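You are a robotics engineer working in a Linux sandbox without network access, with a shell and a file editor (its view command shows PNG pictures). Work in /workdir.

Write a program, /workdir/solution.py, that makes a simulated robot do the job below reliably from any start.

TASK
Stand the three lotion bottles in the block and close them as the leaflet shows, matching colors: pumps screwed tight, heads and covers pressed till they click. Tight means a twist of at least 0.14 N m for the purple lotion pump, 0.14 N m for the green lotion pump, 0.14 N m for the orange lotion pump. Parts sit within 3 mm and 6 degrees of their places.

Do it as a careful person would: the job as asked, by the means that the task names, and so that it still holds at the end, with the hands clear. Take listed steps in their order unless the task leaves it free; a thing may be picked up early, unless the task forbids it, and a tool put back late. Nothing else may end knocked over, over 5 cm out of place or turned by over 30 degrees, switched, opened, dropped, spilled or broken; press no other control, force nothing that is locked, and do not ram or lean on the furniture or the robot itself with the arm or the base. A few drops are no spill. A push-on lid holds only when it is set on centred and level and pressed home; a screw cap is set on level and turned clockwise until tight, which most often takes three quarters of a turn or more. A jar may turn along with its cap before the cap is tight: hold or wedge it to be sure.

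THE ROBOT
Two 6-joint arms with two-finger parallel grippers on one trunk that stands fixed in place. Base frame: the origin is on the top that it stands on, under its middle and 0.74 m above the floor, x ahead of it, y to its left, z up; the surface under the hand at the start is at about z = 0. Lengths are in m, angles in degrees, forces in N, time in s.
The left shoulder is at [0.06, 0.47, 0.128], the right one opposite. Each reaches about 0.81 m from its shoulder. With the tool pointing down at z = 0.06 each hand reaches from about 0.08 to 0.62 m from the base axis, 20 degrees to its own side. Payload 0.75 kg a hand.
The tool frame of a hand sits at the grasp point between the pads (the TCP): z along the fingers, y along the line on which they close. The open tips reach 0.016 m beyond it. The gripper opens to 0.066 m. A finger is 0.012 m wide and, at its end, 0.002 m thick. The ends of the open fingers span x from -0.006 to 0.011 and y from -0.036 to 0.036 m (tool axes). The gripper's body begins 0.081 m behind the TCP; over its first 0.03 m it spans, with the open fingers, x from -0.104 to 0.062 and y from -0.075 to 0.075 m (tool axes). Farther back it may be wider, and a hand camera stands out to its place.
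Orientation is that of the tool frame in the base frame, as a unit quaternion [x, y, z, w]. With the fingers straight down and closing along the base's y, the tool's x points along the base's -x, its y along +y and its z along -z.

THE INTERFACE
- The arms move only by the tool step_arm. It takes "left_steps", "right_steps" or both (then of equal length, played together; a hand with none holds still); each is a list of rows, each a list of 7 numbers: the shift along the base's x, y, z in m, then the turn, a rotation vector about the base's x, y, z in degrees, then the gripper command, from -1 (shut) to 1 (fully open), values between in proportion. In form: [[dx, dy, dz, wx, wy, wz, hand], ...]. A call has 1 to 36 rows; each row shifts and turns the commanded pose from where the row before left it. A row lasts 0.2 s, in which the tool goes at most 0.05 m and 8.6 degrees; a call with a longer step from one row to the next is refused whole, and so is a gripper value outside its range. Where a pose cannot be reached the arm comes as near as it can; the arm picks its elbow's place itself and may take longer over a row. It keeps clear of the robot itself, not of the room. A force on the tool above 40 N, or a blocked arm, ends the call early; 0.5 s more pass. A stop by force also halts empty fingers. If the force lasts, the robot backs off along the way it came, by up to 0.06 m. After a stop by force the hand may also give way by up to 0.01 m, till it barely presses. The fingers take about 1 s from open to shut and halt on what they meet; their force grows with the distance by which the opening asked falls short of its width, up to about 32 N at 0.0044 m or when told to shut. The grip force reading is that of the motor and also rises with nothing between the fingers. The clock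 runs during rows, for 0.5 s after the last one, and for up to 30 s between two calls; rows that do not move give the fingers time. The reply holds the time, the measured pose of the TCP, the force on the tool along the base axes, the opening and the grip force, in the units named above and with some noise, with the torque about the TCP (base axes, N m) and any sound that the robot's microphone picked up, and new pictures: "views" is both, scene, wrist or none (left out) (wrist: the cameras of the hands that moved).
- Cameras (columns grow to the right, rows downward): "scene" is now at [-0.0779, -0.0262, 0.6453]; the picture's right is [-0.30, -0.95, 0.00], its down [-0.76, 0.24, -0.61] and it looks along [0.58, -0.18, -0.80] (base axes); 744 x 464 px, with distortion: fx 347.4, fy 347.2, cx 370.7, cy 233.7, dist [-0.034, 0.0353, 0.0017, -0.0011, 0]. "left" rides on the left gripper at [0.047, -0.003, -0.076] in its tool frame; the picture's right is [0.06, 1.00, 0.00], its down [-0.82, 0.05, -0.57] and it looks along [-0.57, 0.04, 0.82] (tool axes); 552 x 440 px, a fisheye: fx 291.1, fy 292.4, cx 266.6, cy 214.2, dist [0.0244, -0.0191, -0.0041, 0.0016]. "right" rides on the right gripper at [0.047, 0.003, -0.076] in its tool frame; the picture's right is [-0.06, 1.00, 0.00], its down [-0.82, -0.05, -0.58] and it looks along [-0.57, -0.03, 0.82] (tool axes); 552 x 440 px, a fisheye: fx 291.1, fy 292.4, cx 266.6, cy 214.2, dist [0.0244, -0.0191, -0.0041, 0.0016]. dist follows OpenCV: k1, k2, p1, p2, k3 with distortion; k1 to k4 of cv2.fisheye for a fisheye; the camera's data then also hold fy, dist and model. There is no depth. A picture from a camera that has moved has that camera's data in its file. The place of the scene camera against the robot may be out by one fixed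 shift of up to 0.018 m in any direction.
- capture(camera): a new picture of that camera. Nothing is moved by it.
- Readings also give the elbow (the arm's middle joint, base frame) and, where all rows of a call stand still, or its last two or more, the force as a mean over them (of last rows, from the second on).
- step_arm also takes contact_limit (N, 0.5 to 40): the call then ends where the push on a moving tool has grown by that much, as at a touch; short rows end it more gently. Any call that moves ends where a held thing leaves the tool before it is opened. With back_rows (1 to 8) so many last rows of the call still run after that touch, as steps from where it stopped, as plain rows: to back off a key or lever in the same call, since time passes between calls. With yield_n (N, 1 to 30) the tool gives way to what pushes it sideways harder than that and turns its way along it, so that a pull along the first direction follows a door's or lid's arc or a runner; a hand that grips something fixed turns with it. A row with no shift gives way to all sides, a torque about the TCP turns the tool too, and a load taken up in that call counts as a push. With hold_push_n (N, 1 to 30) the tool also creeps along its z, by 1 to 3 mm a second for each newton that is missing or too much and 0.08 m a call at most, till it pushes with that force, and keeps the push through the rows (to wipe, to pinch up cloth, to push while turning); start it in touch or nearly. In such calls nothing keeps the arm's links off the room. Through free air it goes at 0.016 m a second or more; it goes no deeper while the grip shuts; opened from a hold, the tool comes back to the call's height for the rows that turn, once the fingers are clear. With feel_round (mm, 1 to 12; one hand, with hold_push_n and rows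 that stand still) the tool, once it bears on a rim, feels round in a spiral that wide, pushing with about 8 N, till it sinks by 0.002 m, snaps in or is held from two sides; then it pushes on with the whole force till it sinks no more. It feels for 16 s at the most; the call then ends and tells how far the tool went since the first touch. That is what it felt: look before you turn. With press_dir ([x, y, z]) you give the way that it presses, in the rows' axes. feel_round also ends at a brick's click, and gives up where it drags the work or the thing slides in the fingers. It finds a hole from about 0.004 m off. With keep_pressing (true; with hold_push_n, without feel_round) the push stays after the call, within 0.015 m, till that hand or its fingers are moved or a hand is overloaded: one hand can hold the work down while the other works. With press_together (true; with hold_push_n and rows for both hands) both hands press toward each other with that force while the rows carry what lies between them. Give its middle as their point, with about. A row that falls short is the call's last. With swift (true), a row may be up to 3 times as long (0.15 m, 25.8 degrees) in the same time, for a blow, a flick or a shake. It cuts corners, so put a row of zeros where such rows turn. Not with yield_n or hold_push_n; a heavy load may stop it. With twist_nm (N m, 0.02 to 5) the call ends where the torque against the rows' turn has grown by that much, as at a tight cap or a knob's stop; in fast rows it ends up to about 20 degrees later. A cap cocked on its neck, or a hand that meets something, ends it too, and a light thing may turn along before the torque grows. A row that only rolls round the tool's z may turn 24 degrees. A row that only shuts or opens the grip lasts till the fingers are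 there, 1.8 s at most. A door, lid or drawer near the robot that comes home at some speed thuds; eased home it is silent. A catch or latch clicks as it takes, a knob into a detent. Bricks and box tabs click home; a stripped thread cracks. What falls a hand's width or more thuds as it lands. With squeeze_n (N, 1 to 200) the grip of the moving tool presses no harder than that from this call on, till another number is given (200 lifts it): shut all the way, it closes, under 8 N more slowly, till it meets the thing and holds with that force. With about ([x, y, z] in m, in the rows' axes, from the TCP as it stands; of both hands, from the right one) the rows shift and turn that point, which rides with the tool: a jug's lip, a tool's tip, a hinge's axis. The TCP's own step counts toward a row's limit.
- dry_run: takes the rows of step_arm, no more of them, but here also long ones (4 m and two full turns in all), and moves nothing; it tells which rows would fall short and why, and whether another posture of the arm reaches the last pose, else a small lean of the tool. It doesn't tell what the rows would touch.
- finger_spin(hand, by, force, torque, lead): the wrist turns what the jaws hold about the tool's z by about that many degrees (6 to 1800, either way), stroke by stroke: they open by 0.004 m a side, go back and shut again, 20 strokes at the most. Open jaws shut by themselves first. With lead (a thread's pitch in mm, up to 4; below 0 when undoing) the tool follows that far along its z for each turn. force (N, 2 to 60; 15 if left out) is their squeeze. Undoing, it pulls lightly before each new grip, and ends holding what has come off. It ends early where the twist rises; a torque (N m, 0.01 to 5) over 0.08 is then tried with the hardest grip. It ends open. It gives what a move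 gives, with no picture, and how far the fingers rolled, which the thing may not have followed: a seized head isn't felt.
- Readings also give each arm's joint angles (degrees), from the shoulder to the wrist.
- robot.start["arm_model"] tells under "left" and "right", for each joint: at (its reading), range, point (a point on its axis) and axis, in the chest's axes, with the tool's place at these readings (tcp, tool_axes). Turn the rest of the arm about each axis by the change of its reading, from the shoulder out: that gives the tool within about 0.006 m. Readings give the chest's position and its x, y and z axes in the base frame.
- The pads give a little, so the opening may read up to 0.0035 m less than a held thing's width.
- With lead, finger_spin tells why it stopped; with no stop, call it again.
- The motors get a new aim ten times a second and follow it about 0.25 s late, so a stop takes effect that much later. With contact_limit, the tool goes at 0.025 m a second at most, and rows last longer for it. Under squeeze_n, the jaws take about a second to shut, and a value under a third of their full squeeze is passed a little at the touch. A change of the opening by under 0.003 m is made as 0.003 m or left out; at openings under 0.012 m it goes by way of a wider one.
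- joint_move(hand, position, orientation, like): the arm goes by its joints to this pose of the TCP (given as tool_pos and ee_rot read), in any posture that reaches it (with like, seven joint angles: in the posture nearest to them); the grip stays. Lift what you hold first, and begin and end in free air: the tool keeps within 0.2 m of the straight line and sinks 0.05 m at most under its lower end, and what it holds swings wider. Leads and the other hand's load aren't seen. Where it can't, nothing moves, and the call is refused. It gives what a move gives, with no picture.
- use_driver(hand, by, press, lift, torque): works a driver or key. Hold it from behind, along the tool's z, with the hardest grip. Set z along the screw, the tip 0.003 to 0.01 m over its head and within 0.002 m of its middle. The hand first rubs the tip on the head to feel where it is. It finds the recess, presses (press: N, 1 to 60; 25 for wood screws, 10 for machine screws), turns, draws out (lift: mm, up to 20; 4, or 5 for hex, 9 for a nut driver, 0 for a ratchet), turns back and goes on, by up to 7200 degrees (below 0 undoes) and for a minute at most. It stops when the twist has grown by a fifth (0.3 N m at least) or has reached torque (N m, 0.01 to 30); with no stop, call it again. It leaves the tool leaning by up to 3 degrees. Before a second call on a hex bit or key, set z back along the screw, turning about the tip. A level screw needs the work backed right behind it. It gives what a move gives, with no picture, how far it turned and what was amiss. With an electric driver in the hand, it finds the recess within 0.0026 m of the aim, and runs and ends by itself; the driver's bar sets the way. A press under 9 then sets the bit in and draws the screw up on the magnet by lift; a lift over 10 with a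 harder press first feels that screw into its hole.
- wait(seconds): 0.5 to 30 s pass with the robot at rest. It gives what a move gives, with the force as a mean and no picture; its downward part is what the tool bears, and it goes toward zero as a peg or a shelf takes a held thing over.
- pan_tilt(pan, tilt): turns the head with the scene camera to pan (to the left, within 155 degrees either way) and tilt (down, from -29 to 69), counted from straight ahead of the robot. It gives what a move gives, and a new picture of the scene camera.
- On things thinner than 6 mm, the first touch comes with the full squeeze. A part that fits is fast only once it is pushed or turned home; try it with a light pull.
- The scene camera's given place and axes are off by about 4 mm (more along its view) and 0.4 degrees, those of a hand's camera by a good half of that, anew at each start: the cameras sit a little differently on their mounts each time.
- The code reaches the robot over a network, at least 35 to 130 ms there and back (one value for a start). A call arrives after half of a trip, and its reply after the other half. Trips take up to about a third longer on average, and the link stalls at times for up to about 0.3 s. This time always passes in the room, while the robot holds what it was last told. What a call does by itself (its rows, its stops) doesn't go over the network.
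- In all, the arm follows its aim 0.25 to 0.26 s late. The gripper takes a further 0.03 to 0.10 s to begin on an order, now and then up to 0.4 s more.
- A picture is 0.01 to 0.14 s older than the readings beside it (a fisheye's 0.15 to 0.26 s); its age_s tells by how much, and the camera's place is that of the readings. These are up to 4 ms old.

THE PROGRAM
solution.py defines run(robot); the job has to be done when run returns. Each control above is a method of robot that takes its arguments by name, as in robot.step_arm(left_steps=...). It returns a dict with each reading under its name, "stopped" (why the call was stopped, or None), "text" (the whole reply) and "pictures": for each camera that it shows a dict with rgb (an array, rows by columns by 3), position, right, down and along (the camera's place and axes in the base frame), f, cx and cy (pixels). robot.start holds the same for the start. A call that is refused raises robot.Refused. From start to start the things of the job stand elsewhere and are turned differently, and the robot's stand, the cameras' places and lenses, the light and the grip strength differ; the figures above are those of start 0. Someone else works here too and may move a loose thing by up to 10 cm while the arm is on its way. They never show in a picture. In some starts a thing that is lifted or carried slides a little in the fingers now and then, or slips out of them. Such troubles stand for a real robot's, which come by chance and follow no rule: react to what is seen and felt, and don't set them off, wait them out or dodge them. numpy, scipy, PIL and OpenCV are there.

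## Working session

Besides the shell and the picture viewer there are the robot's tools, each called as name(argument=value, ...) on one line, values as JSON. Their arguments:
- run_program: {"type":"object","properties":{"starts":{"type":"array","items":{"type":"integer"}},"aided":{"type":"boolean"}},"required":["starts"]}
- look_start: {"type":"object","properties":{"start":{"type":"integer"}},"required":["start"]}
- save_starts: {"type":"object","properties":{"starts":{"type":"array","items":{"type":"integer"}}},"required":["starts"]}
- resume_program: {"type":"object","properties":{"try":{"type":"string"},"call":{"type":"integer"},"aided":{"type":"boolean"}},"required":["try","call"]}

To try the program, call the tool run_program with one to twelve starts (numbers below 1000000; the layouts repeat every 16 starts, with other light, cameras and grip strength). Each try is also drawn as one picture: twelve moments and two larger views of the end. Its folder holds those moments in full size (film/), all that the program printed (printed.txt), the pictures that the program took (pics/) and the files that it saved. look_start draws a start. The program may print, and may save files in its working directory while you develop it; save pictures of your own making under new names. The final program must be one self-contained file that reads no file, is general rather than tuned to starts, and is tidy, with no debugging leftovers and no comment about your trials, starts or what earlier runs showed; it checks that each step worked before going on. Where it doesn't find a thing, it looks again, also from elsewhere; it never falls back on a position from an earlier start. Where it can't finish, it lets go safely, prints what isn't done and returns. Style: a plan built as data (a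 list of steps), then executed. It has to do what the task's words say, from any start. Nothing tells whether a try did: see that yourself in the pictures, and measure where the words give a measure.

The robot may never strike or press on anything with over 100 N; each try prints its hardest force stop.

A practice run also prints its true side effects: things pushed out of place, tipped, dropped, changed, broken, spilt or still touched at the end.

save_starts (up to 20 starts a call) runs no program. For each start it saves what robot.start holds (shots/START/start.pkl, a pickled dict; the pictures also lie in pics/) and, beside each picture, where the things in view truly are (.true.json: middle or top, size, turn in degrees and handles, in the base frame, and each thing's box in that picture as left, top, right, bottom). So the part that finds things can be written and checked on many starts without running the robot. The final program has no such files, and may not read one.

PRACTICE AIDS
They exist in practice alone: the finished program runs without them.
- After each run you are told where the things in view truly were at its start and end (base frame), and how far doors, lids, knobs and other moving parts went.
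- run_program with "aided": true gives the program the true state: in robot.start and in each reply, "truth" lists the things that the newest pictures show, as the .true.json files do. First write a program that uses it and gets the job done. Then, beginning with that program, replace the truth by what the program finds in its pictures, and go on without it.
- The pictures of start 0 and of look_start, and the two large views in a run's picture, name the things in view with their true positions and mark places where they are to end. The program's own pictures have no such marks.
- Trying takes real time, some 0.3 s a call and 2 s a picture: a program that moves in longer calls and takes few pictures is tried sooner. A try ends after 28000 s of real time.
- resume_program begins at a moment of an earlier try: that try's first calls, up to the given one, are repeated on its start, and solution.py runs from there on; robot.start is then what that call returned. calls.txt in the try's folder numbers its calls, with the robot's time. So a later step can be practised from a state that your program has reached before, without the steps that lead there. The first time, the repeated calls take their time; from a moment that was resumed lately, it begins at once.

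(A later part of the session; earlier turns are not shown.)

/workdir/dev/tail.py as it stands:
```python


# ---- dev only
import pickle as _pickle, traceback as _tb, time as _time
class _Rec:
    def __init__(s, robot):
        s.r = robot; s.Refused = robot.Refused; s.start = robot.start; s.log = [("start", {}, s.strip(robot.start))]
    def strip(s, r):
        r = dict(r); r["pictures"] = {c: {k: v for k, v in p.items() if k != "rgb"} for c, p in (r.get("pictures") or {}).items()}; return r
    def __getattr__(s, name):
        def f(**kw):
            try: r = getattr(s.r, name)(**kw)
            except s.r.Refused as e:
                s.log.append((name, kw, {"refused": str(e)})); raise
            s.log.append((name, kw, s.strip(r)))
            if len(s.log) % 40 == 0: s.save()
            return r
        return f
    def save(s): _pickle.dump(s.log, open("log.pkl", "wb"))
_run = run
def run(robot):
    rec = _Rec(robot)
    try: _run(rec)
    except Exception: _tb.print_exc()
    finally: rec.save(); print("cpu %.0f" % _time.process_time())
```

```bash
cd /workdir && cat build.sh && wc -l src/*.py dev/*.py
```

```text
#!/bin/bash
# build.sh [final]
cd /workdir; cat src/[a-g]_*.py > solution.py
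[ "$1" = final ] || cat dev/tail.py >> solution.py
python3 -m py_compile solution.py && wc -l solution.py
   138 src/a_math.py
   175 src/b_camera.py
   300 src/c_fixtures.py
   289 src/d_parts.py
   167 src/e_arm.py
   109 src/f_plan.py
    64 src/g_steps.py
    34 dev/base0.py
    46 dev/base1.py
    24 dev/geo.py
    31 dev/kin0.py
    58 dev/lib.py
     7 dev/mksnap.py
    16 dev/mont.py
    23 dev/srv.py
    19 dev/t1.py
    29 dev/t10.py
    23 dev/t11.py
    32 dev/t12.py
    22 dev/t13.py
    16 dev/t14.py
    14 dev/t15.py
    12 dev/t16.py
    19 dev/t17.py
     7 dev/t18.py
    16 dev/t19.py
    38 dev/t2.py
     9 dev/t20.py
    23 dev/t21.py
    13 dev/t22.py
    13 dev/t23.py
    26 dev/t24.py
    15 dev/t3.py
    10 dev/t4.py
     6 dev/t5.py
    32 dev/t6.py
    56 dev/t7.py
    35 dev/t8.py
    23 dev/t9.py
    25 dev/tail.py
   132 dev/vis0.py
    15 dev/zoom.py
  2161 total
```

```bash
cd /workdir && cat src/a_math.py src/b_camera.py
```

```text
"""Stands three lotion bottles in their block and closes them with pump, head and cover."""
import itertools
from dataclasses import dataclass, field

import cv2
import numpy as np
from scipy import ndimage
from scipy.spatial.transform import Rotation

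# ---------------------------------------------------------------- poses (4 x 4 matrices; m, rad)

DEG = np.pi / 180
X, Y, Z = np.eye(3)


def rot(vector):
    return cv2.Rodrigues(np.asarray(vector, float))[0]


def rotvec(matrix):
    return Rotation.from_matrix(matrix).as_rotvec()


def pose(place=(0, 0, 0), turn=None):
    T = np.eye(4)
    T[:3, 3] = place
    if turn is not None:
        T[:3, :3] = turn
    return T


def inv(T):
    return pose(-T[:3, 3] @ T[:3, :3], T[:3, :3].T)


def carry(T, points):
    return np.asarray(points, float) @ T[:3, :3].T + T[:3, 3]


def carry_each(T, point):
    return T[..., :3, :3] @ point + T[..., :3, 3]


def shifted(T, by):
    return pose(T[:3, 3] + by, T[:3, :3])


def nudged(T, twist):
    """T turned about its own origin by twist[:3] and shifted by twist[3:], in outer axes."""
    return pose(T[:3, 3] + twist[3:], rot(twist[:3]) @ T[:3, :3])


def twist_between(A, B):
    return np.r_[rotvec(B[:3, :3] @ A[:3, :3].T), B[:3, 3] - A[:3, 3]]


def norm(v):
    return np.linalg.norm(v, axis=-1)


def unit(v):
    return v / (norm(v)[..., None] + 1e-12)


def wrap(angle):
    return (angle + np.pi) % (2 * np.pi) - np.pi


def turn_onto(a, b):
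    """The shortest rotation that takes direction a to direction b."""
    axis = np.cross(a, b)
    if norm(axis) < 1e-9:
        axis = np.cross(a, X if abs(a[0]) < 0.9 else Y) * 1e-9
    return rot(unit(axis * 1e6) * np.arctan2(norm(axis), a @ b))


def downward(yaw, lean=0.0):
    """Tool axes with the fingers down, leaning by `lean` toward the heading `yaw`."""
    return rot(Z * yaw) @ rot(Y * (np.pi - lean))


# ---------------------------------------------------------------- arm kinematics

HANDS = ("left", "right")
SIDE = {"left": -1.0, "right": 1.0}
SHOULDER = {h: np.array([0.06, -0.47 * s, 0.1279]) for h, s in SIDE.items()}
UPPER_ARM, FOREARM, HAND_LENGTH = np.hypot(0.3, 0.06), 0.3, 0.1997
CRANK = np.arctan2(0.06, 0.3)


def chain(hand, q):
    """Shoulder, elbow and wrist, the six joint axes and the tool pose at joint angles q."""
    s = SIDE[hand]
    waist = rot(Z * s * q[0])
    forearm = waist @ rot(Y * (q[1] + q[2]))
    rolled = forearm @ rot(Z * s * q[3])
    tool = rolled @ rot(Y * q[4]) @ rot(Z * s * q[5])
    elbow = SHOULDER[hand] + UPPER_ARM * waist @ [np.sin(q[1] + CRANK), 0, np.cos(q[1] + CRANK)]
    wrist = elbow + FOREARM * forearm[:, 2]
    points = np.array([SHOULDER[hand], SHOULDER[hand], elbow, wrist, wrist, wrist])
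    axes = np.array([s * Z, waist[:, 1], waist[:, 1], s * forearm[:, 2], rolled[:, 1], s * tool[:, 2]])
    return points, axes, pose(wrist + HAND_LENGTH * tool[:, 2], tool)


def forward(hand, q):
    return chain(hand, q)[2]


def jacobian(hand, q):
    """Rows: the tool's turn, then its shift, for each joint (columns)."""
    points, axes, T = chain(hand, q)
    return np.c_[axes, np.cross(axes, T[:3, 3] - points)].T


def inverse(hand, T, flipped=False):
    """Joint angles for one tool pose or a stack of them; NaN where out of reach."""
    s = SIDE[hand]
    R = T[..., :3, :3]
    w = T[..., :3, 3] - HAND_LENGTH * R[..., 2] - SHOULDER[hand]
    d = np.where(norm(w) < UPPER_ARM + FOREARM - 1e-4, np.maximum(norm(w), 0.01), np.nan)
    heading = np.arctan2(w[..., 1], w[..., 0])
    slope = np.arctan2(norm(w[..., :2]), w[..., 2])
    upper = slope - np.arccos((UPPER_ARM ** 2 + d * d - FOREARM ** 2) / (2 * UPPER_ARM * d)) - CRANK
    fore = slope + np.arccos((FOREARM ** 2 + d * d - UPPER_ARM ** 2) / (2 * FOREARM * d))
    ch, sh, cf, sf = np.cos(heading), np.sin(heading), np.cos(fore), np.sin(fore)
    back = np.stack([ch * cf, sh * cf, -sf, -sh, ch, 0 * ch, ch * sf, sh * sf, cf], -1)
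    M = back.reshape(R.shape) @ R
    k = -1.0 if flipped else 1.0
    return np.stack([s * heading, upper, fore - upper,
                     s * np.arctan2(k * M[..., 1, 2], k * M[..., 0, 2]),
                     k * np.arccos(np.clip(M[..., 2, 2], -1, 1)),
                     s * np.arctan2(k * M[..., 2, 1], -k * M[..., 2, 0])], -1)


def inverse_near(hand, T, like):
    both = [inverse(hand, T, flipped) for flipped in (False, True)]
    return min(both, key=lambda q: np.abs(q - like).sum())


# ---------------------------------------------------------------- solids

@dataclass
class Solid:
    """A box, or a cylinder along its z, given by its pose and half sizes."""
    T: np.ndarray
    half: np.ndarray
    round: bool = False

    def placed(self, T):
        return Solid(T @ self.T, self.half, self.round)

    def distance(self, points):
        p = np.abs((points - self.T[:3, 3]) @ self.T[:3, :3])
        if self.round:
            d = np.stack([np.hypot(p[..., 0], p[..., 1]) - self.half[0], p[..., 2] - self.half[2]], -1)
        else:
            d = p - self.half
        return norm(np.maximum(d, 0)) + np.minimum(d.max(-1), 0)

    def hides(self, eye, points):
        """Which sight lines from the eye to the points pass through the solid."""
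        a = (eye - self.T[:3, 3]) @ self.T[:3, :3]
        d = (points - eye) @ self.T[:3, :3] + 1e-12
        half = self.half - 0.0004
        near, far = (-half * np.sign(d) - a) / d, (half * np.sign(d) - a) / d
        if self.round:
            square = (d[:, :2] ** 2).sum(1)
            middle = -d[:, :2] @ a[:2] / square
            reach = middle ** 2 - (a[:2] @ a[:2] - half[0] ** 2) / square
            reach = np.sign(reach) * np.sqrt(np.abs(reach))
            near[:, :2], far[:, :2] = (middle - reach)[:, None], (middle + reach)[:, None]
        near, far = near.max(1), far.min(1)
        return (near < far) & (far > 0) & (near < 1)


def box(middle, half):
    return Solid(pose(middle), np.array(half, float))


def cylinder(radius, low, high):
    return Solid(pose((0, 0, (low + high) / 2)), np.array([radius, radius, (high - low) / 2]), True)


def in_the_way(solids, eye, middle, radius):
    """The solids that may hide something within the radius of a point."""
    line = np.linspace(middle, eye, int(norm(eye - middle) / 0.01) + 2)
    return [s for s in solids if s.distance(line).min() < radius + 0.005]


# ---------------------------------------------------------------- pictures

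COLOURS = ("purple", "green", "orange")
HUES = {"purple": (264, 16, (0.10, 0.22, 0.30, 0.38)), "green": (138, 20, (0.10, 0.18, 0.24, 0.33)),
        "orange": (27, 8, (0.12, 0.25, 0.48, 0.60))}
FINGER_SECTIONS = ((0.016, -0.002, 0.008, 0.0, 0.003), (0.0, -0.006, 0.011, 0.001, 0.010),
                   (-0.025, -0.016, 0.018, 0.003, 0.021), (-0.040, -0.022, 0.022, 0.004, 0.026),
                   (-0.048, -0.026, 0.029, 0.005, 0.028), (-0.058, -0.027, 0.026, 0.005, 0.029),
                   (-0.075, -0.026, 0.022, 0.005, 0.040))


def sample(image, uv):
    """Bilinear lookup at an array of pixel positions."""
    flat = uv.reshape(-1, 2).astype(np.float32)
    padded = np.vstack([flat, np.zeros((256 - len(flat) % 256, 2), np.float32)]).reshape(-1, 256, 2)
    values = cv2.remap(image, padded, None, cv2.INTER_LINEAR, borderMode=cv2.BORDER_REPLICATE)
    return values.reshape((-1,) + image.shape[2:])[:len(flat)].reshape(uv.shape[:-1] + image.shape[2:])


def ramp(value, low, high):
    return np.clip((value - low) / (high - low), 0, 1)


class View:
    """A picture with its lens and the camera's pose T."""

    def __init__(self, camera, picture, q=None):
        self.camera, self.q = camera, q
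        self.fisheye, self.dist = picture["model"] == "fisheye", picture["dist"]
        self.focal = np.array([picture["f"], picture["fy"]])
        self.centre = np.array([picture["cx"], picture["cy"]])
        u, _, vt = np.linalg.svd(np.array([picture["right"], picture["down"], picture["along"]], float).T)
        self.T = self.read = pose(picture["position"], u @ vt)
        self.image = cv2.GaussianBlur(picture["rgb"].astype(np.float32), (0, 0), 0.7)
        self.usable = np.zeros(self.image.shape[:2], bool)
        self.usable[4:-4, 4:-4] = True
        if self.fisheye:
            rows, columns = np.indices(self.usable.shape)
            self.usable &= np.hypot(columns - self.centre[0], rows - self.centre[1]) < 1.04 * self.focal[0]
        self.framed, self.screens = self.usable.copy(), []

    @property
    def eye(self):
        return self.T[:3, 3]

    def lens(self, p):
        """Pixels of points given in the camera's axes."""
        d = self.dist
        if self.fisheye:
            r = np.hypot(p[..., 0], p[..., 1]) + 1e-12
            angle = np.arctan2(r, p[..., 2])
            a2 = np.minimum(angle * angle, 2.0)
            xy = p[..., :2] * (angle * (1 + a2 * (d[0] + a2 * (d[1] + a2 * (d[2] + a2 * d[3])))) / r)[..., None]
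        else:
            xy = np.clip(p[..., :2] / np.maximum(p[..., 2:], 1e-6), -3, 3)
            r2 = (xy * xy).sum(-1, keepdims=True)
            skew = np.array([d[3], d[2]])
            xy = xy * (1 + r2 * (d[0] + r2 * (d[1] + r2 * d[4])) + 2 * (xy @ skew)[..., None]) + r2 * skew
        return xy * self.focal + self.centre

    def project(self, points):
        return self.lens((points - self.eye) @ self.T[:3, :3])

    def pixels_per_metre(self, point):
        return self.focal[0] / norm(point - self.eye)

    def at(self, image, uv):
        rows, columns = image.shape[:2]
        return image[np.clip(uv[..., 1] + 0.5, 0, rows - 1).astype(int),
                     np.clip(uv[..., 0] + 0.5, 0, columns - 1).astype(int)]

    def sees(self, points, solids=()):
        seen = self.at(self.usable, self.project(points))
        for solid in (*self.screens, *solids):
            seen[seen] = ~solid.hides(self.eye, points[seen])
        return seen

    def gradient(self, points, normals):
        """How far each point's image moves along its image normal per metre of shift."""
        moved = self.project(points[:, None] + 1e-5 * np.eye(3)) - self.project(points)[:, None]
        return (moved * normals[:, None]).sum(2) / 1e-5

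    def mask_fingers(self, tool, width):
        mask = np.zeros(self.usable.shape, np.uint8)
        for side in (-1, 1):
            rings = np.array([[[x, side * (width / 2 + y), z] for x in np.linspace(x0, x1, 5) for y in (y0, y1)]
                              for z, x0, x1, y0, y1 in FINGER_SECTIONS])
            uv = self.project(carry(tool, rings)).astype(np.int32)
            for pair in zip(uv, uv[1:]):
                cv2.fillConvexPoly(mask, cv2.convexHull(np.vstack(pair)), 1)
        gap = cv2.distanceTransform(1 - mask, cv2.DIST_L2, 3)
        dark = cv2.dilate(((self.image.max(2) < 60) & (gap < 22)).astype(np.uint8), np.ones((5, 5)))
        self.usable = self.framed & (gap > 5) & (dark == 0)

    def find_colours(self, white):
        """Per pixel and colour: how surely it belongs to a thing of that colour, 0 to 255."""
        self.white = white.astype(np.float32)
        hue, saturation, value = cv2.split(cv2.cvtColor(self.image / self.white, cv2.COLOR_RGB2HSV))
        saturation = saturation * value / (value + 3)
        self.tint = {}
        for colour, (middle, span, levels) in HUES.items():
            fit = ramp(np.abs(hue - middle), span + 12, span) * np.interp(saturation, levels, (0, 0.3, 0.3, 1))
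            self.tint[colour] = (255 * fit).astype(np.uint8)

    def tint_at(self, colour, uv):
        return sample(self.tint[colour], uv) / 255.0


def edge_offsets(view, uv, normals, reach, weigh):
    """The strongest edge on each search line: its offset in pixels and its strength."""
    steps = np.arange(-reach - 1, reach + 1.01, 0.5)
    line = uv[:, None] + steps[:, None] * normals[:, None]
    along = 1.2 * normals[:, None, ::-1] * [1, -1]
    profile = (sample(view.image, line - along) + sample(view.image, line) + sample(view.image, line + along)) / 3
    change, steps, line = profile[:, 2:] - profile[:, :-2], steps[1:-1], line[:, 1:-1]
    size = norm(change) / np.sqrt(3)
    score = np.zeros_like(size)
    score[:, 1:-1] = (size[:, 1:-1] >= size[:, :-2]) & (size[:, 1:-1] > size[:, 2:])
    score *= weigh(line, change, size) * np.exp(-0.5 * (steps / (0.8 * reach)) ** 2)
    rows, best = np.arange(len(uv)), np.clip(score.argmax(1), 1, len(steps) - 2)
    a, b, c = (size[rows, best + k] for k in (-1, 0, 1))
    offsets = steps[best] + 0.5 * np.clip(0.5 * (a - c) / (a - 2 * b + c - 1e-9), -0.5, 0.5)
    return offsets, score[rows, best] * np.exp(0.5 * (steps[best] / (0.8 * reach)) ** 2)
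```

```bash
cd /workdir && cat src/c_fixtures.py
```

```text
# ---------------------------------------------------------------- block, board, rack and leaflet

TABLE = box((0.3, 0, -0.1), (1, 1, 0.1003))
BOARD_TOP, BOARD_HALF = 0.010, (0.1592, 0.3292)
POCKET_FLOOR, POCKET_TOP, POCKET_INNER, POCKET_OUTER = 0.0207, 0.0445, 0.02175, 0.0296
POCKETS = {colour: np.array([0.0082, y, POCKET_FLOOR]) for colour, y in zip(COLOURS, (0.085, 0.0, -0.085))}
PATCH_X, PATCH_HALF = -0.0358, (0.009, 0.026)
RACK_TOP = 0.0766
LEAFLET = pose(turn=rot(Y * 26.8 * DEG)) @ pose((0, 0, 0.1485))


def outline_edges(T, half, step, polarity, far_side_only=False):
    """Samples of a rectangle's edges: point, tangent, outward, polarity (+1: brighter outside), flag."""
    rows = []
    for axis, sign in itertools.product((0, 1), (-1, 1)):
        out, tangent = sign * T[:3, axis], T[:3, 1 - axis]
        n = max(2, round(2 * half[1 - axis] / step))
        for s in (np.arange(n) + 0.5) / n * 2 - 1:
            point = T[:3, 3] + out * half[axis] + tangent * s * (half[1 - axis] - 0.002)
            rows.append([*point, *tangent, *out, polarity, far_side_only])
    return np.array(rows, float)


def block_model():
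    edges = [outline_edges(pose((0, 0, POCKET_FLOOR)), (0.0496, 0.1318), 0.008, 0)]
    solids = [box((0, 0, 0.015), (0.0496, 0.1318, 0.0057))]
    wall, rise = (POCKET_OUTER - POCKET_INNER) / 2, (POCKET_TOP - POCKET_FLOOR) / 2
    for floor in POCKETS.values():
        edges += [outline_edges(pose(floor + 2 * rise * Z), [POCKET_OUTER] * 2, 0.005, 1, True),
                  outline_edges(pose(floor), [POCKET_OUTER] * 2, 0.005, 1),
                  outline_edges(pose(floor), [POCKET_INNER] * 2, 0.005, -1),
                  outline_edges(pose((PATCH_X, *floor[1:])), PATCH_HALF, 0.005, 0)]
        for way in (X, -X, Y, -Y):
            half = np.where(way != 0, wall, [POCKET_OUTER, POCKET_OUTER, rise])
            solids.append(box(floor + way * (POCKET_INNER + wall) + rise * Z, half))
    return np.vstack(edges), solids


FIXTURES = {
    "block": block_model(),
    "board": (outline_edges(pose((0, 0, BOARD_TOP)), BOARD_HALF, 0.012, -1),
              [box((0, 0, 0.0004), (*BOARD_HALF, BOARD_TOP))]),
    "rack": (np.vstack([outline_edges(pose((0, 0, RACK_TOP)), (0.115, 0.022), 0.008, 0),
                        outline_edges(pose((0, 0, BOARD_TOP + 0.002)), (0.115, 0.030), 0.012, 0)]),
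             [box((0, 0, RACK_TOP - 0.002), (0.115, 0.022, 0.002)), box((0, 0, 0.011), (0.115, 0.030, 0.0015)),
              box((0.1135, 0, 0.043), (0.002, 0.022, 0.033)), box((-0.1135, 0, 0.043), (0.002, 0.022, 0.033))]),
    "leaflet": (outline_edges(LEAFLET @ pose(turn=rot(Y * 90 * DEG)), (0.1485, 0.21), 0.02, -1),
                [Solid(LEAFLET @ pose((0.02, 0, 0)), np.array([0.022, 0.21, 0.15]))]),
}


def flat_pose(place):
    return pose((place[0], place[1], 0), rot(Z * place[2]))


def place_edges(edges, T):
    turned = (edges[:, :9].reshape(-1, 3, 3) @ T[:3, :3].T).reshape(-1, 9)
    return np.c_[turned[:, :3] + T[:3, 3], turned[:, 3:], edges[:, 9:]]


def image_normals(view, edges):
    uv = view.project(edges[:, :3])
    normals = unit(view.project(edges[:, :3] + 5e-4 * edges[:, 3:6]) - uv)[:, ::-1] * [-1, 1]
    outward = view.project(edges[:, :3] + 5e-4 * edges[:, 6:9]) - uv
    return uv, normals * np.where((outward * normals).sum(1) < 0, -1, 1)[:, None]


def edge_maps(view, size, bins=16):
    """Per direction of rising brightness: how near each pixel is to such an edge."""
    grey = np.sqrt(view.image.mean(2))
    gx, gy = cv2.Sobel(grey, -1, 1, 0) / 8, cv2.Sobel(grey, -1, 0, 1) / 8
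    strength, angle = np.minimum(np.hypot(gx, gy) / 0.35, 1) * view.usable, np.arctan2(gy, gx)
    maps = []
    for k in range(bins):
        near = (strength * np.maximum(np.cos(angle - 2 * np.pi * k / bins), 0) ** 12).astype(np.float32)
        near = cv2.GaussianBlur(cv2.dilate(near, np.ones((size, size))), (0, 0), size / 2)
        maps.append((near - 0.6 * cv2.blur(near, (41, 41))) * view.usable)
    return np.array(maps)


def edge_support(view, maps, uv, normals, polarity):
    bins = len(maps)
    k = np.round(np.arctan2(normals[..., 1], normals[..., 0]) * bins / (2 * np.pi)).astype(int)
    rows = np.clip(uv[..., 1] + 0.5, 0, maps.shape[1] - 1).astype(int)
    columns = np.clip(uv[..., 0] + 0.5, 0, maps.shape[2] - 1).astype(int)
    rising, falling = maps[k % bins, rows, columns], maps[(k + bins // 2) % bins, rows, columns]
    return np.where(polarity > 0, rising, np.where(polarity < 0, falling, np.maximum(rising, falling)))


def search_fixture(view, name, taken=()):
    """The likeliest places (x, y, yaw) of a fixture in an overview picture, best first."""
    maps, edges, cache = edge_maps(view, 3), FIXTURES[name][0][::2], {}
    cell = 0.005
    margin = int(norm(edges[:, :2]).max() / cell) + 2
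    xs, ys = np.arange(0.1, 0.66, cell), np.arange(-0.4, 0.4, cell)
    grid = np.stack(np.meshgrid(xs[0] + cell * np.arange(-margin, len(xs) + margin),
                                ys[0] + cell * np.arange(-margin, len(ys) + margin), indexing="ij"), -1)

    def level(z):
        return np.dstack([grid, np.full(grid.shape[:2], z)])

    def support(edge):
        """How well the picture shows such an edge at each cell of the grid."""
        key = tuple(edge[2:10].round(3))
        if key not in cache:
            rows = np.tile(edge[:9], (grid.size // 2, 1))
            rows[:, :3] = level(edge[2]).reshape(-1, 3)
            found = edge_support(view, maps, *image_normals(view, rows), edge[9])
            found[found > 0] *= view.sees(rows[found > 0, :3], taken)
            cache[key] = found.reshape(grid.shape[:2]).astype(np.float32)
        return cache[key]

    def window(image, offset):
        i, j = np.round(offset[:2] / cell).astype(int) + margin
        return image[i:i + len(xs), j:j + len(ys)]

    patches = {c: view.tint_at(c, view.project(level(POCKET_FLOOR))) for c in COLOURS if name == "block"}
    yaws = np.arange(*{"block": (-180, 180, 3), "leaflet": (-21, 22, 2)}.get(name, (-90, 90, 2))) * DEG
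    scores = np.zeros((len(yaws), len(xs), len(ys)), np.float32)
    for score, yaw in zip(scores, yaws):
        T, rounded = flat_pose((0, 0, yaw)), flat_pose((0, 0, round(yaw * 12 / np.pi) * np.pi / 12))
        for edge, alike in zip(place_edges(edges, T), place_edges(edges, rounded)):
            score += window(support(alike), edge) / len(edges)
        for colour, along in itertools.product(patches, (-0.018, 0, 0.018)):
            score += window(patches[colour], carry(T, [PATCH_X, POCKETS[colour][1] + along, 0])) / 25
    places = []
    for _ in range(5):
        k, i, j = np.unravel_index(scores.argmax(), scores.shape)
        places.append(np.array([xs[i], ys[j], yaws[k]]))
        scores[max(k - 2, 0):k + 3, max(i - 2, 0):i + 3, max(j - 2, 0):j + 3] = -1
    return places


class Calibration:
    """A Kalman filter over the arms' errors and the fixtures' places, fed by edges in pictures.

    Per arm: six joint offsets, a twist of its base and a twist of its camera's mount."""

    ARM = np.r_[np.array([1.5, 1, 1, 4, 3, 4]) * DEG, [0.5 * DEG] * 3, 0.008, 0.008, 0.004,
                [0.25 * DEG] * 3, [0.0025] * 3]
    STRAY = {True: np.repeat([0.08 * DEG, 0.0004], 3), False: np.repeat([1.0 * DEG, 0.014], 3)}
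    START = {"left": 0, "right": 18, **{name: 36 + 3 * i for i, name in enumerate(FIXTURES)}}

    def __init__(self):
        self.x = np.zeros(36 + 3 * len(FIXTURES))
        self.P = np.diag(np.r_[self.ARM, self.ARM, np.ones(3 * len(FIXTURES))] ** 2)
        self.found = []
        self.white = {}

    def errors(self, hand, x=None):
        return (self.x if x is None else x)[self.START[hand]:][:18].reshape(3, 6)

    def base(self, hand, x=None):
        return nudged(pose(SHOULDER[hand]), self.errors(hand, x)[1]) @ pose(-SHOULDER[hand])

    def tool(self, hand, q, x=None):
        return self.base(hand, x) @ forward(hand, q + self.errors(hand, x)[0])

    def joints(self, hand, T):
        return inverse(hand, inv(self.base(hand)) @ T) - self.errors(hand)[0]

    def camera(self, view, x=None):
        if view.camera not in HANDS:
            return view.read
        mount = nudged(np.eye(4), self.errors(view.camera, x)[2])
        return self.tool(view.camera, view.q, x) @ mount @ inv(forward(view.camera, view.q)) @ view.read

    def place(self, name, x=None):
        return flat_pose((self.x if x is None else x)[self.START[name]:])

    def put(self, name, place):
        i = slice(self.START[name], self.START[name] + 3)
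        self.x[i], self.P[i], self.P[:, i] = place, 0, 0
        self.P[i, i] = np.diag([0.01, 0.01, 3 * DEG]) ** 2
        self.found = [n for n in self.found if n != name] + [name]

    def loosen(self, name, shift, turn):
        i = slice(self.START[name], self.START[name] + 3)
        self.P[i, i] += np.diag([shift, shift, turn]) ** 2

    def solids(self, names=None, x=None):
        return [s.placed(self.place(n, x)) for n in self.found if names is None or n in names
                for s in FIXTURES[n][1]]

    def visible_edges(self, view, x, others):
        """Edge samples in view; the last column holds their fixture's index in the state."""
        names = [n for n in self.found if n != "leaflet"]
        edges = np.vstack([np.insert(place_edges(FIXTURES[n][0], self.place(n, x)), 11, self.START[n], 1)
                           for n in names])
        facing = ((edges[:, :3] - view.eye) * edges[:, 6:9]).sum(1) < 0
        edges = edges[view.sees(edges[:, :3]) & ~(facing & (edges[:, 10] > 0))]
        return edges[view.sees(edges[:, :3], self.solids(names, x) + list(others))]

    def camera_jacobian(self, view, x):
        """Twist of the camera per unit of each state and of the picture's own stray twist."""
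        J = np.c_[np.zeros((6, len(self.x))), np.eye(6)]
        if view.camera in HANDS:
            T = self.camera(view, x)
            for i in self.START[view.camera] + np.arange(18):
                J[:, i] = twist_between(T, self.camera(view, x + 1e-5 * (np.arange(len(x)) == i))) / 1e-5
        return J

    def guesses(self, view, others):
        """Twists of a poorly known camera under which the fixtures' edges line up best."""
        edges = self.visible_edges(view, self.x, others)[::2]
        steps = np.arange(-10.5, 10.6, 1.5) * DEG
        turns = np.array([w for w in itertools.product(steps, repeat=3) if norm(np.array(w)) < 11 * DEG])
        R = Rotation.from_rotvec(turns).as_matrix()
        pivot = carry(view.T, [0, 0.08, -0.07])
        eyes = pivot + R @ (view.eye - pivot)
        uv = view.lens((edges[:, :3] - eyes[:, None]) @ (R @ view.T[:3, :3]))
        normals = image_normals(view, edges)[1]
        scores = edge_support(view, edge_maps(view, 5), uv, normals, edges[:, 9]).sum(1)
        for _ in range(4):
            i = scores.argmax()
            scores[norm(turns - turns[i]) < 2.7 * DEG] = -np.inf
            yield np.r_[turns[i], eyes[i] - view.eye]

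    def align(self, view, guess, reaches, others):
        """Iterated update from one picture: state, covariance, edges and whether each was met."""
        n = len(self.x)
        prior = np.r_[self.x, np.zeros(6)]
        weight = np.diag(np.r_[np.zeros(n), self.STRAY[view.camera in HANDS] ** -2])
        weight[:n, :n] = np.linalg.inv(self.P)
        x, H, met = np.r_[self.x, guess], weight, np.zeros(0, bool)
        for reach in reaches:
            view.T = nudged(self.camera(view, x), x[n:])
            edges = self.visible_edges(view, x, others)
            if len(edges) < 12:
                return prior, self.P, edges, np.zeros(len(edges), bool)

            def weigh(line, change, size):
                wrong = change.sum(2) * edges[:, 9:10] < 0
                return np.minimum(size * np.where(wrong, 0.1, 1), 25) * view.at(view.usable, line)

            uv, normals = image_normals(view, edges)
            offsets, strength = edge_offsets(view, uv, normals, reach, weigh)
            g, index = view.gradient(edges[:, :3], normals), edges[:, 11].astype(int)
            J = -np.c_[np.cross(edges[:, :3] - view.eye, g), g] @ self.camera_jacobian(view, x)
            rows = np.arange(len(edges))
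            J[rows, index], J[rows, index + 1] = g[:, 0], g[:, 1]
            J[rows, index + 2] = g[:, 1] * (edges[:, 0] - x[index]) - g[:, 0] * (edges[:, 1] - x[index + 1])
            step = np.zeros(n + 6)
            for _ in range(3):
                miss = offsets - J @ step
                w = (strength > 4) * np.minimum(strength / 15, 1) / (1 + (miss / (0.3 * reach)) ** 2) ** 2
                w = w / (0.6 * reach) ** 2
                H = J.T @ (J * w[:, None]) + weight
                step += np.linalg.solve(H, J.T @ (w * miss) - weight @ (x + step - prior))
            x, met = x + step, (strength > 4) & (np.abs(offsets - J @ step) < 1)
        view.T = nudged(self.camera(view, x), x[n:])
        return x, np.linalg.inv(H)[:n, :n], edges, met

    def update(self, view, others=(), keep=True):
        """Sets the view's pose from the fixtures in it. Returns the share of edges met, per fixture."""
        view.T = self.camera(view)
        J = self.camera_jacobian(view, self.x)[:, :len(self.x)]
        doubt = np.sqrt(np.trace((J @ self.P @ J.T)[:3, :3]))
        if doubt > 1.2 * DEG and len(self.visible_edges(view, self.x, others)) > 24:
            tries = [self.align(view, g, (8, 6, 4, 3, 2, 2), others) for g in list(self.guesses(view, others))]
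        else:
            wide = view.camera not in HANDS or doubt > 0.4 * DEG
            tries = [self.align(view, np.zeros(6), (8, 6, 4, 3, 2, 2) if wide else (4, 3, 2), others)]
        x, P, edges, met = max(tries, key=lambda t: t[3].sum())
        view.aligned = met.sum() >= 30 and met.mean() > 0.4
        view.T = nudged(self.camera(view, x), x[-6:]) if view.aligned else self.camera(view)
        if view.aligned and keep:
            self.x, self.P = x[:-6], (P + P.T) / 2
        return {n: met[edges[:, 11] == self.START[n]] for n in self.found}

    def balance(self, view):
        """Finds the view's colours, taking the board as white."""
        pixels = view.image[::4, ::4][view.usable[::4, ::4]]
        if "board" in self.found:
            grid = np.array(list(itertools.product(np.linspace(-1, 1, 20), np.linspace(-1, 1, 40), [0])))
            points = carry(self.place("board"), grid * [*BOARD_HALF, 0] * 0.95 + BOARD_TOP * Z)
            pixels = sample(view.image, view.project(points[view.sees(points)]))
        pixels = pixels[(pixels.min(1) > 90) & (pixels.max(1) < 250) & (pixels.min(1) > 0.7 * pixels.max(1))]
        if len(pixels) > 60:
            self.white[view.camera] = np.median(pixels / pixels.mean(1, keepdims=True), 0)
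        view.find_colours(self.white.get(view.camera, np.ones(3)))

    def find_fixture(self, view, name):
        """Searches the overview for a fixture; the candidate whose edges are met best wins."""
        taken = self.solids(["block"]) if name == "rack" else []
        x, P, T, best = self.x.copy(), self.P.copy(), view.T, None
        for place in search_fixture(view, name, taken):
            self.x, self.P = x.copy(), P.copy()
            self.put(name, place)
            if name == "leaflet":
                return True
            met = self.update(view)[name]
            if view.aligned and (best is None or met.sum() > 1.1 * best[0]):
                best = met.sum(), self.x, self.P, view.T
        _, self.x, self.P, view.T = best or (0, x, P, T)
        if best is None:
            self.found.remove(name)
        return best is not None
```

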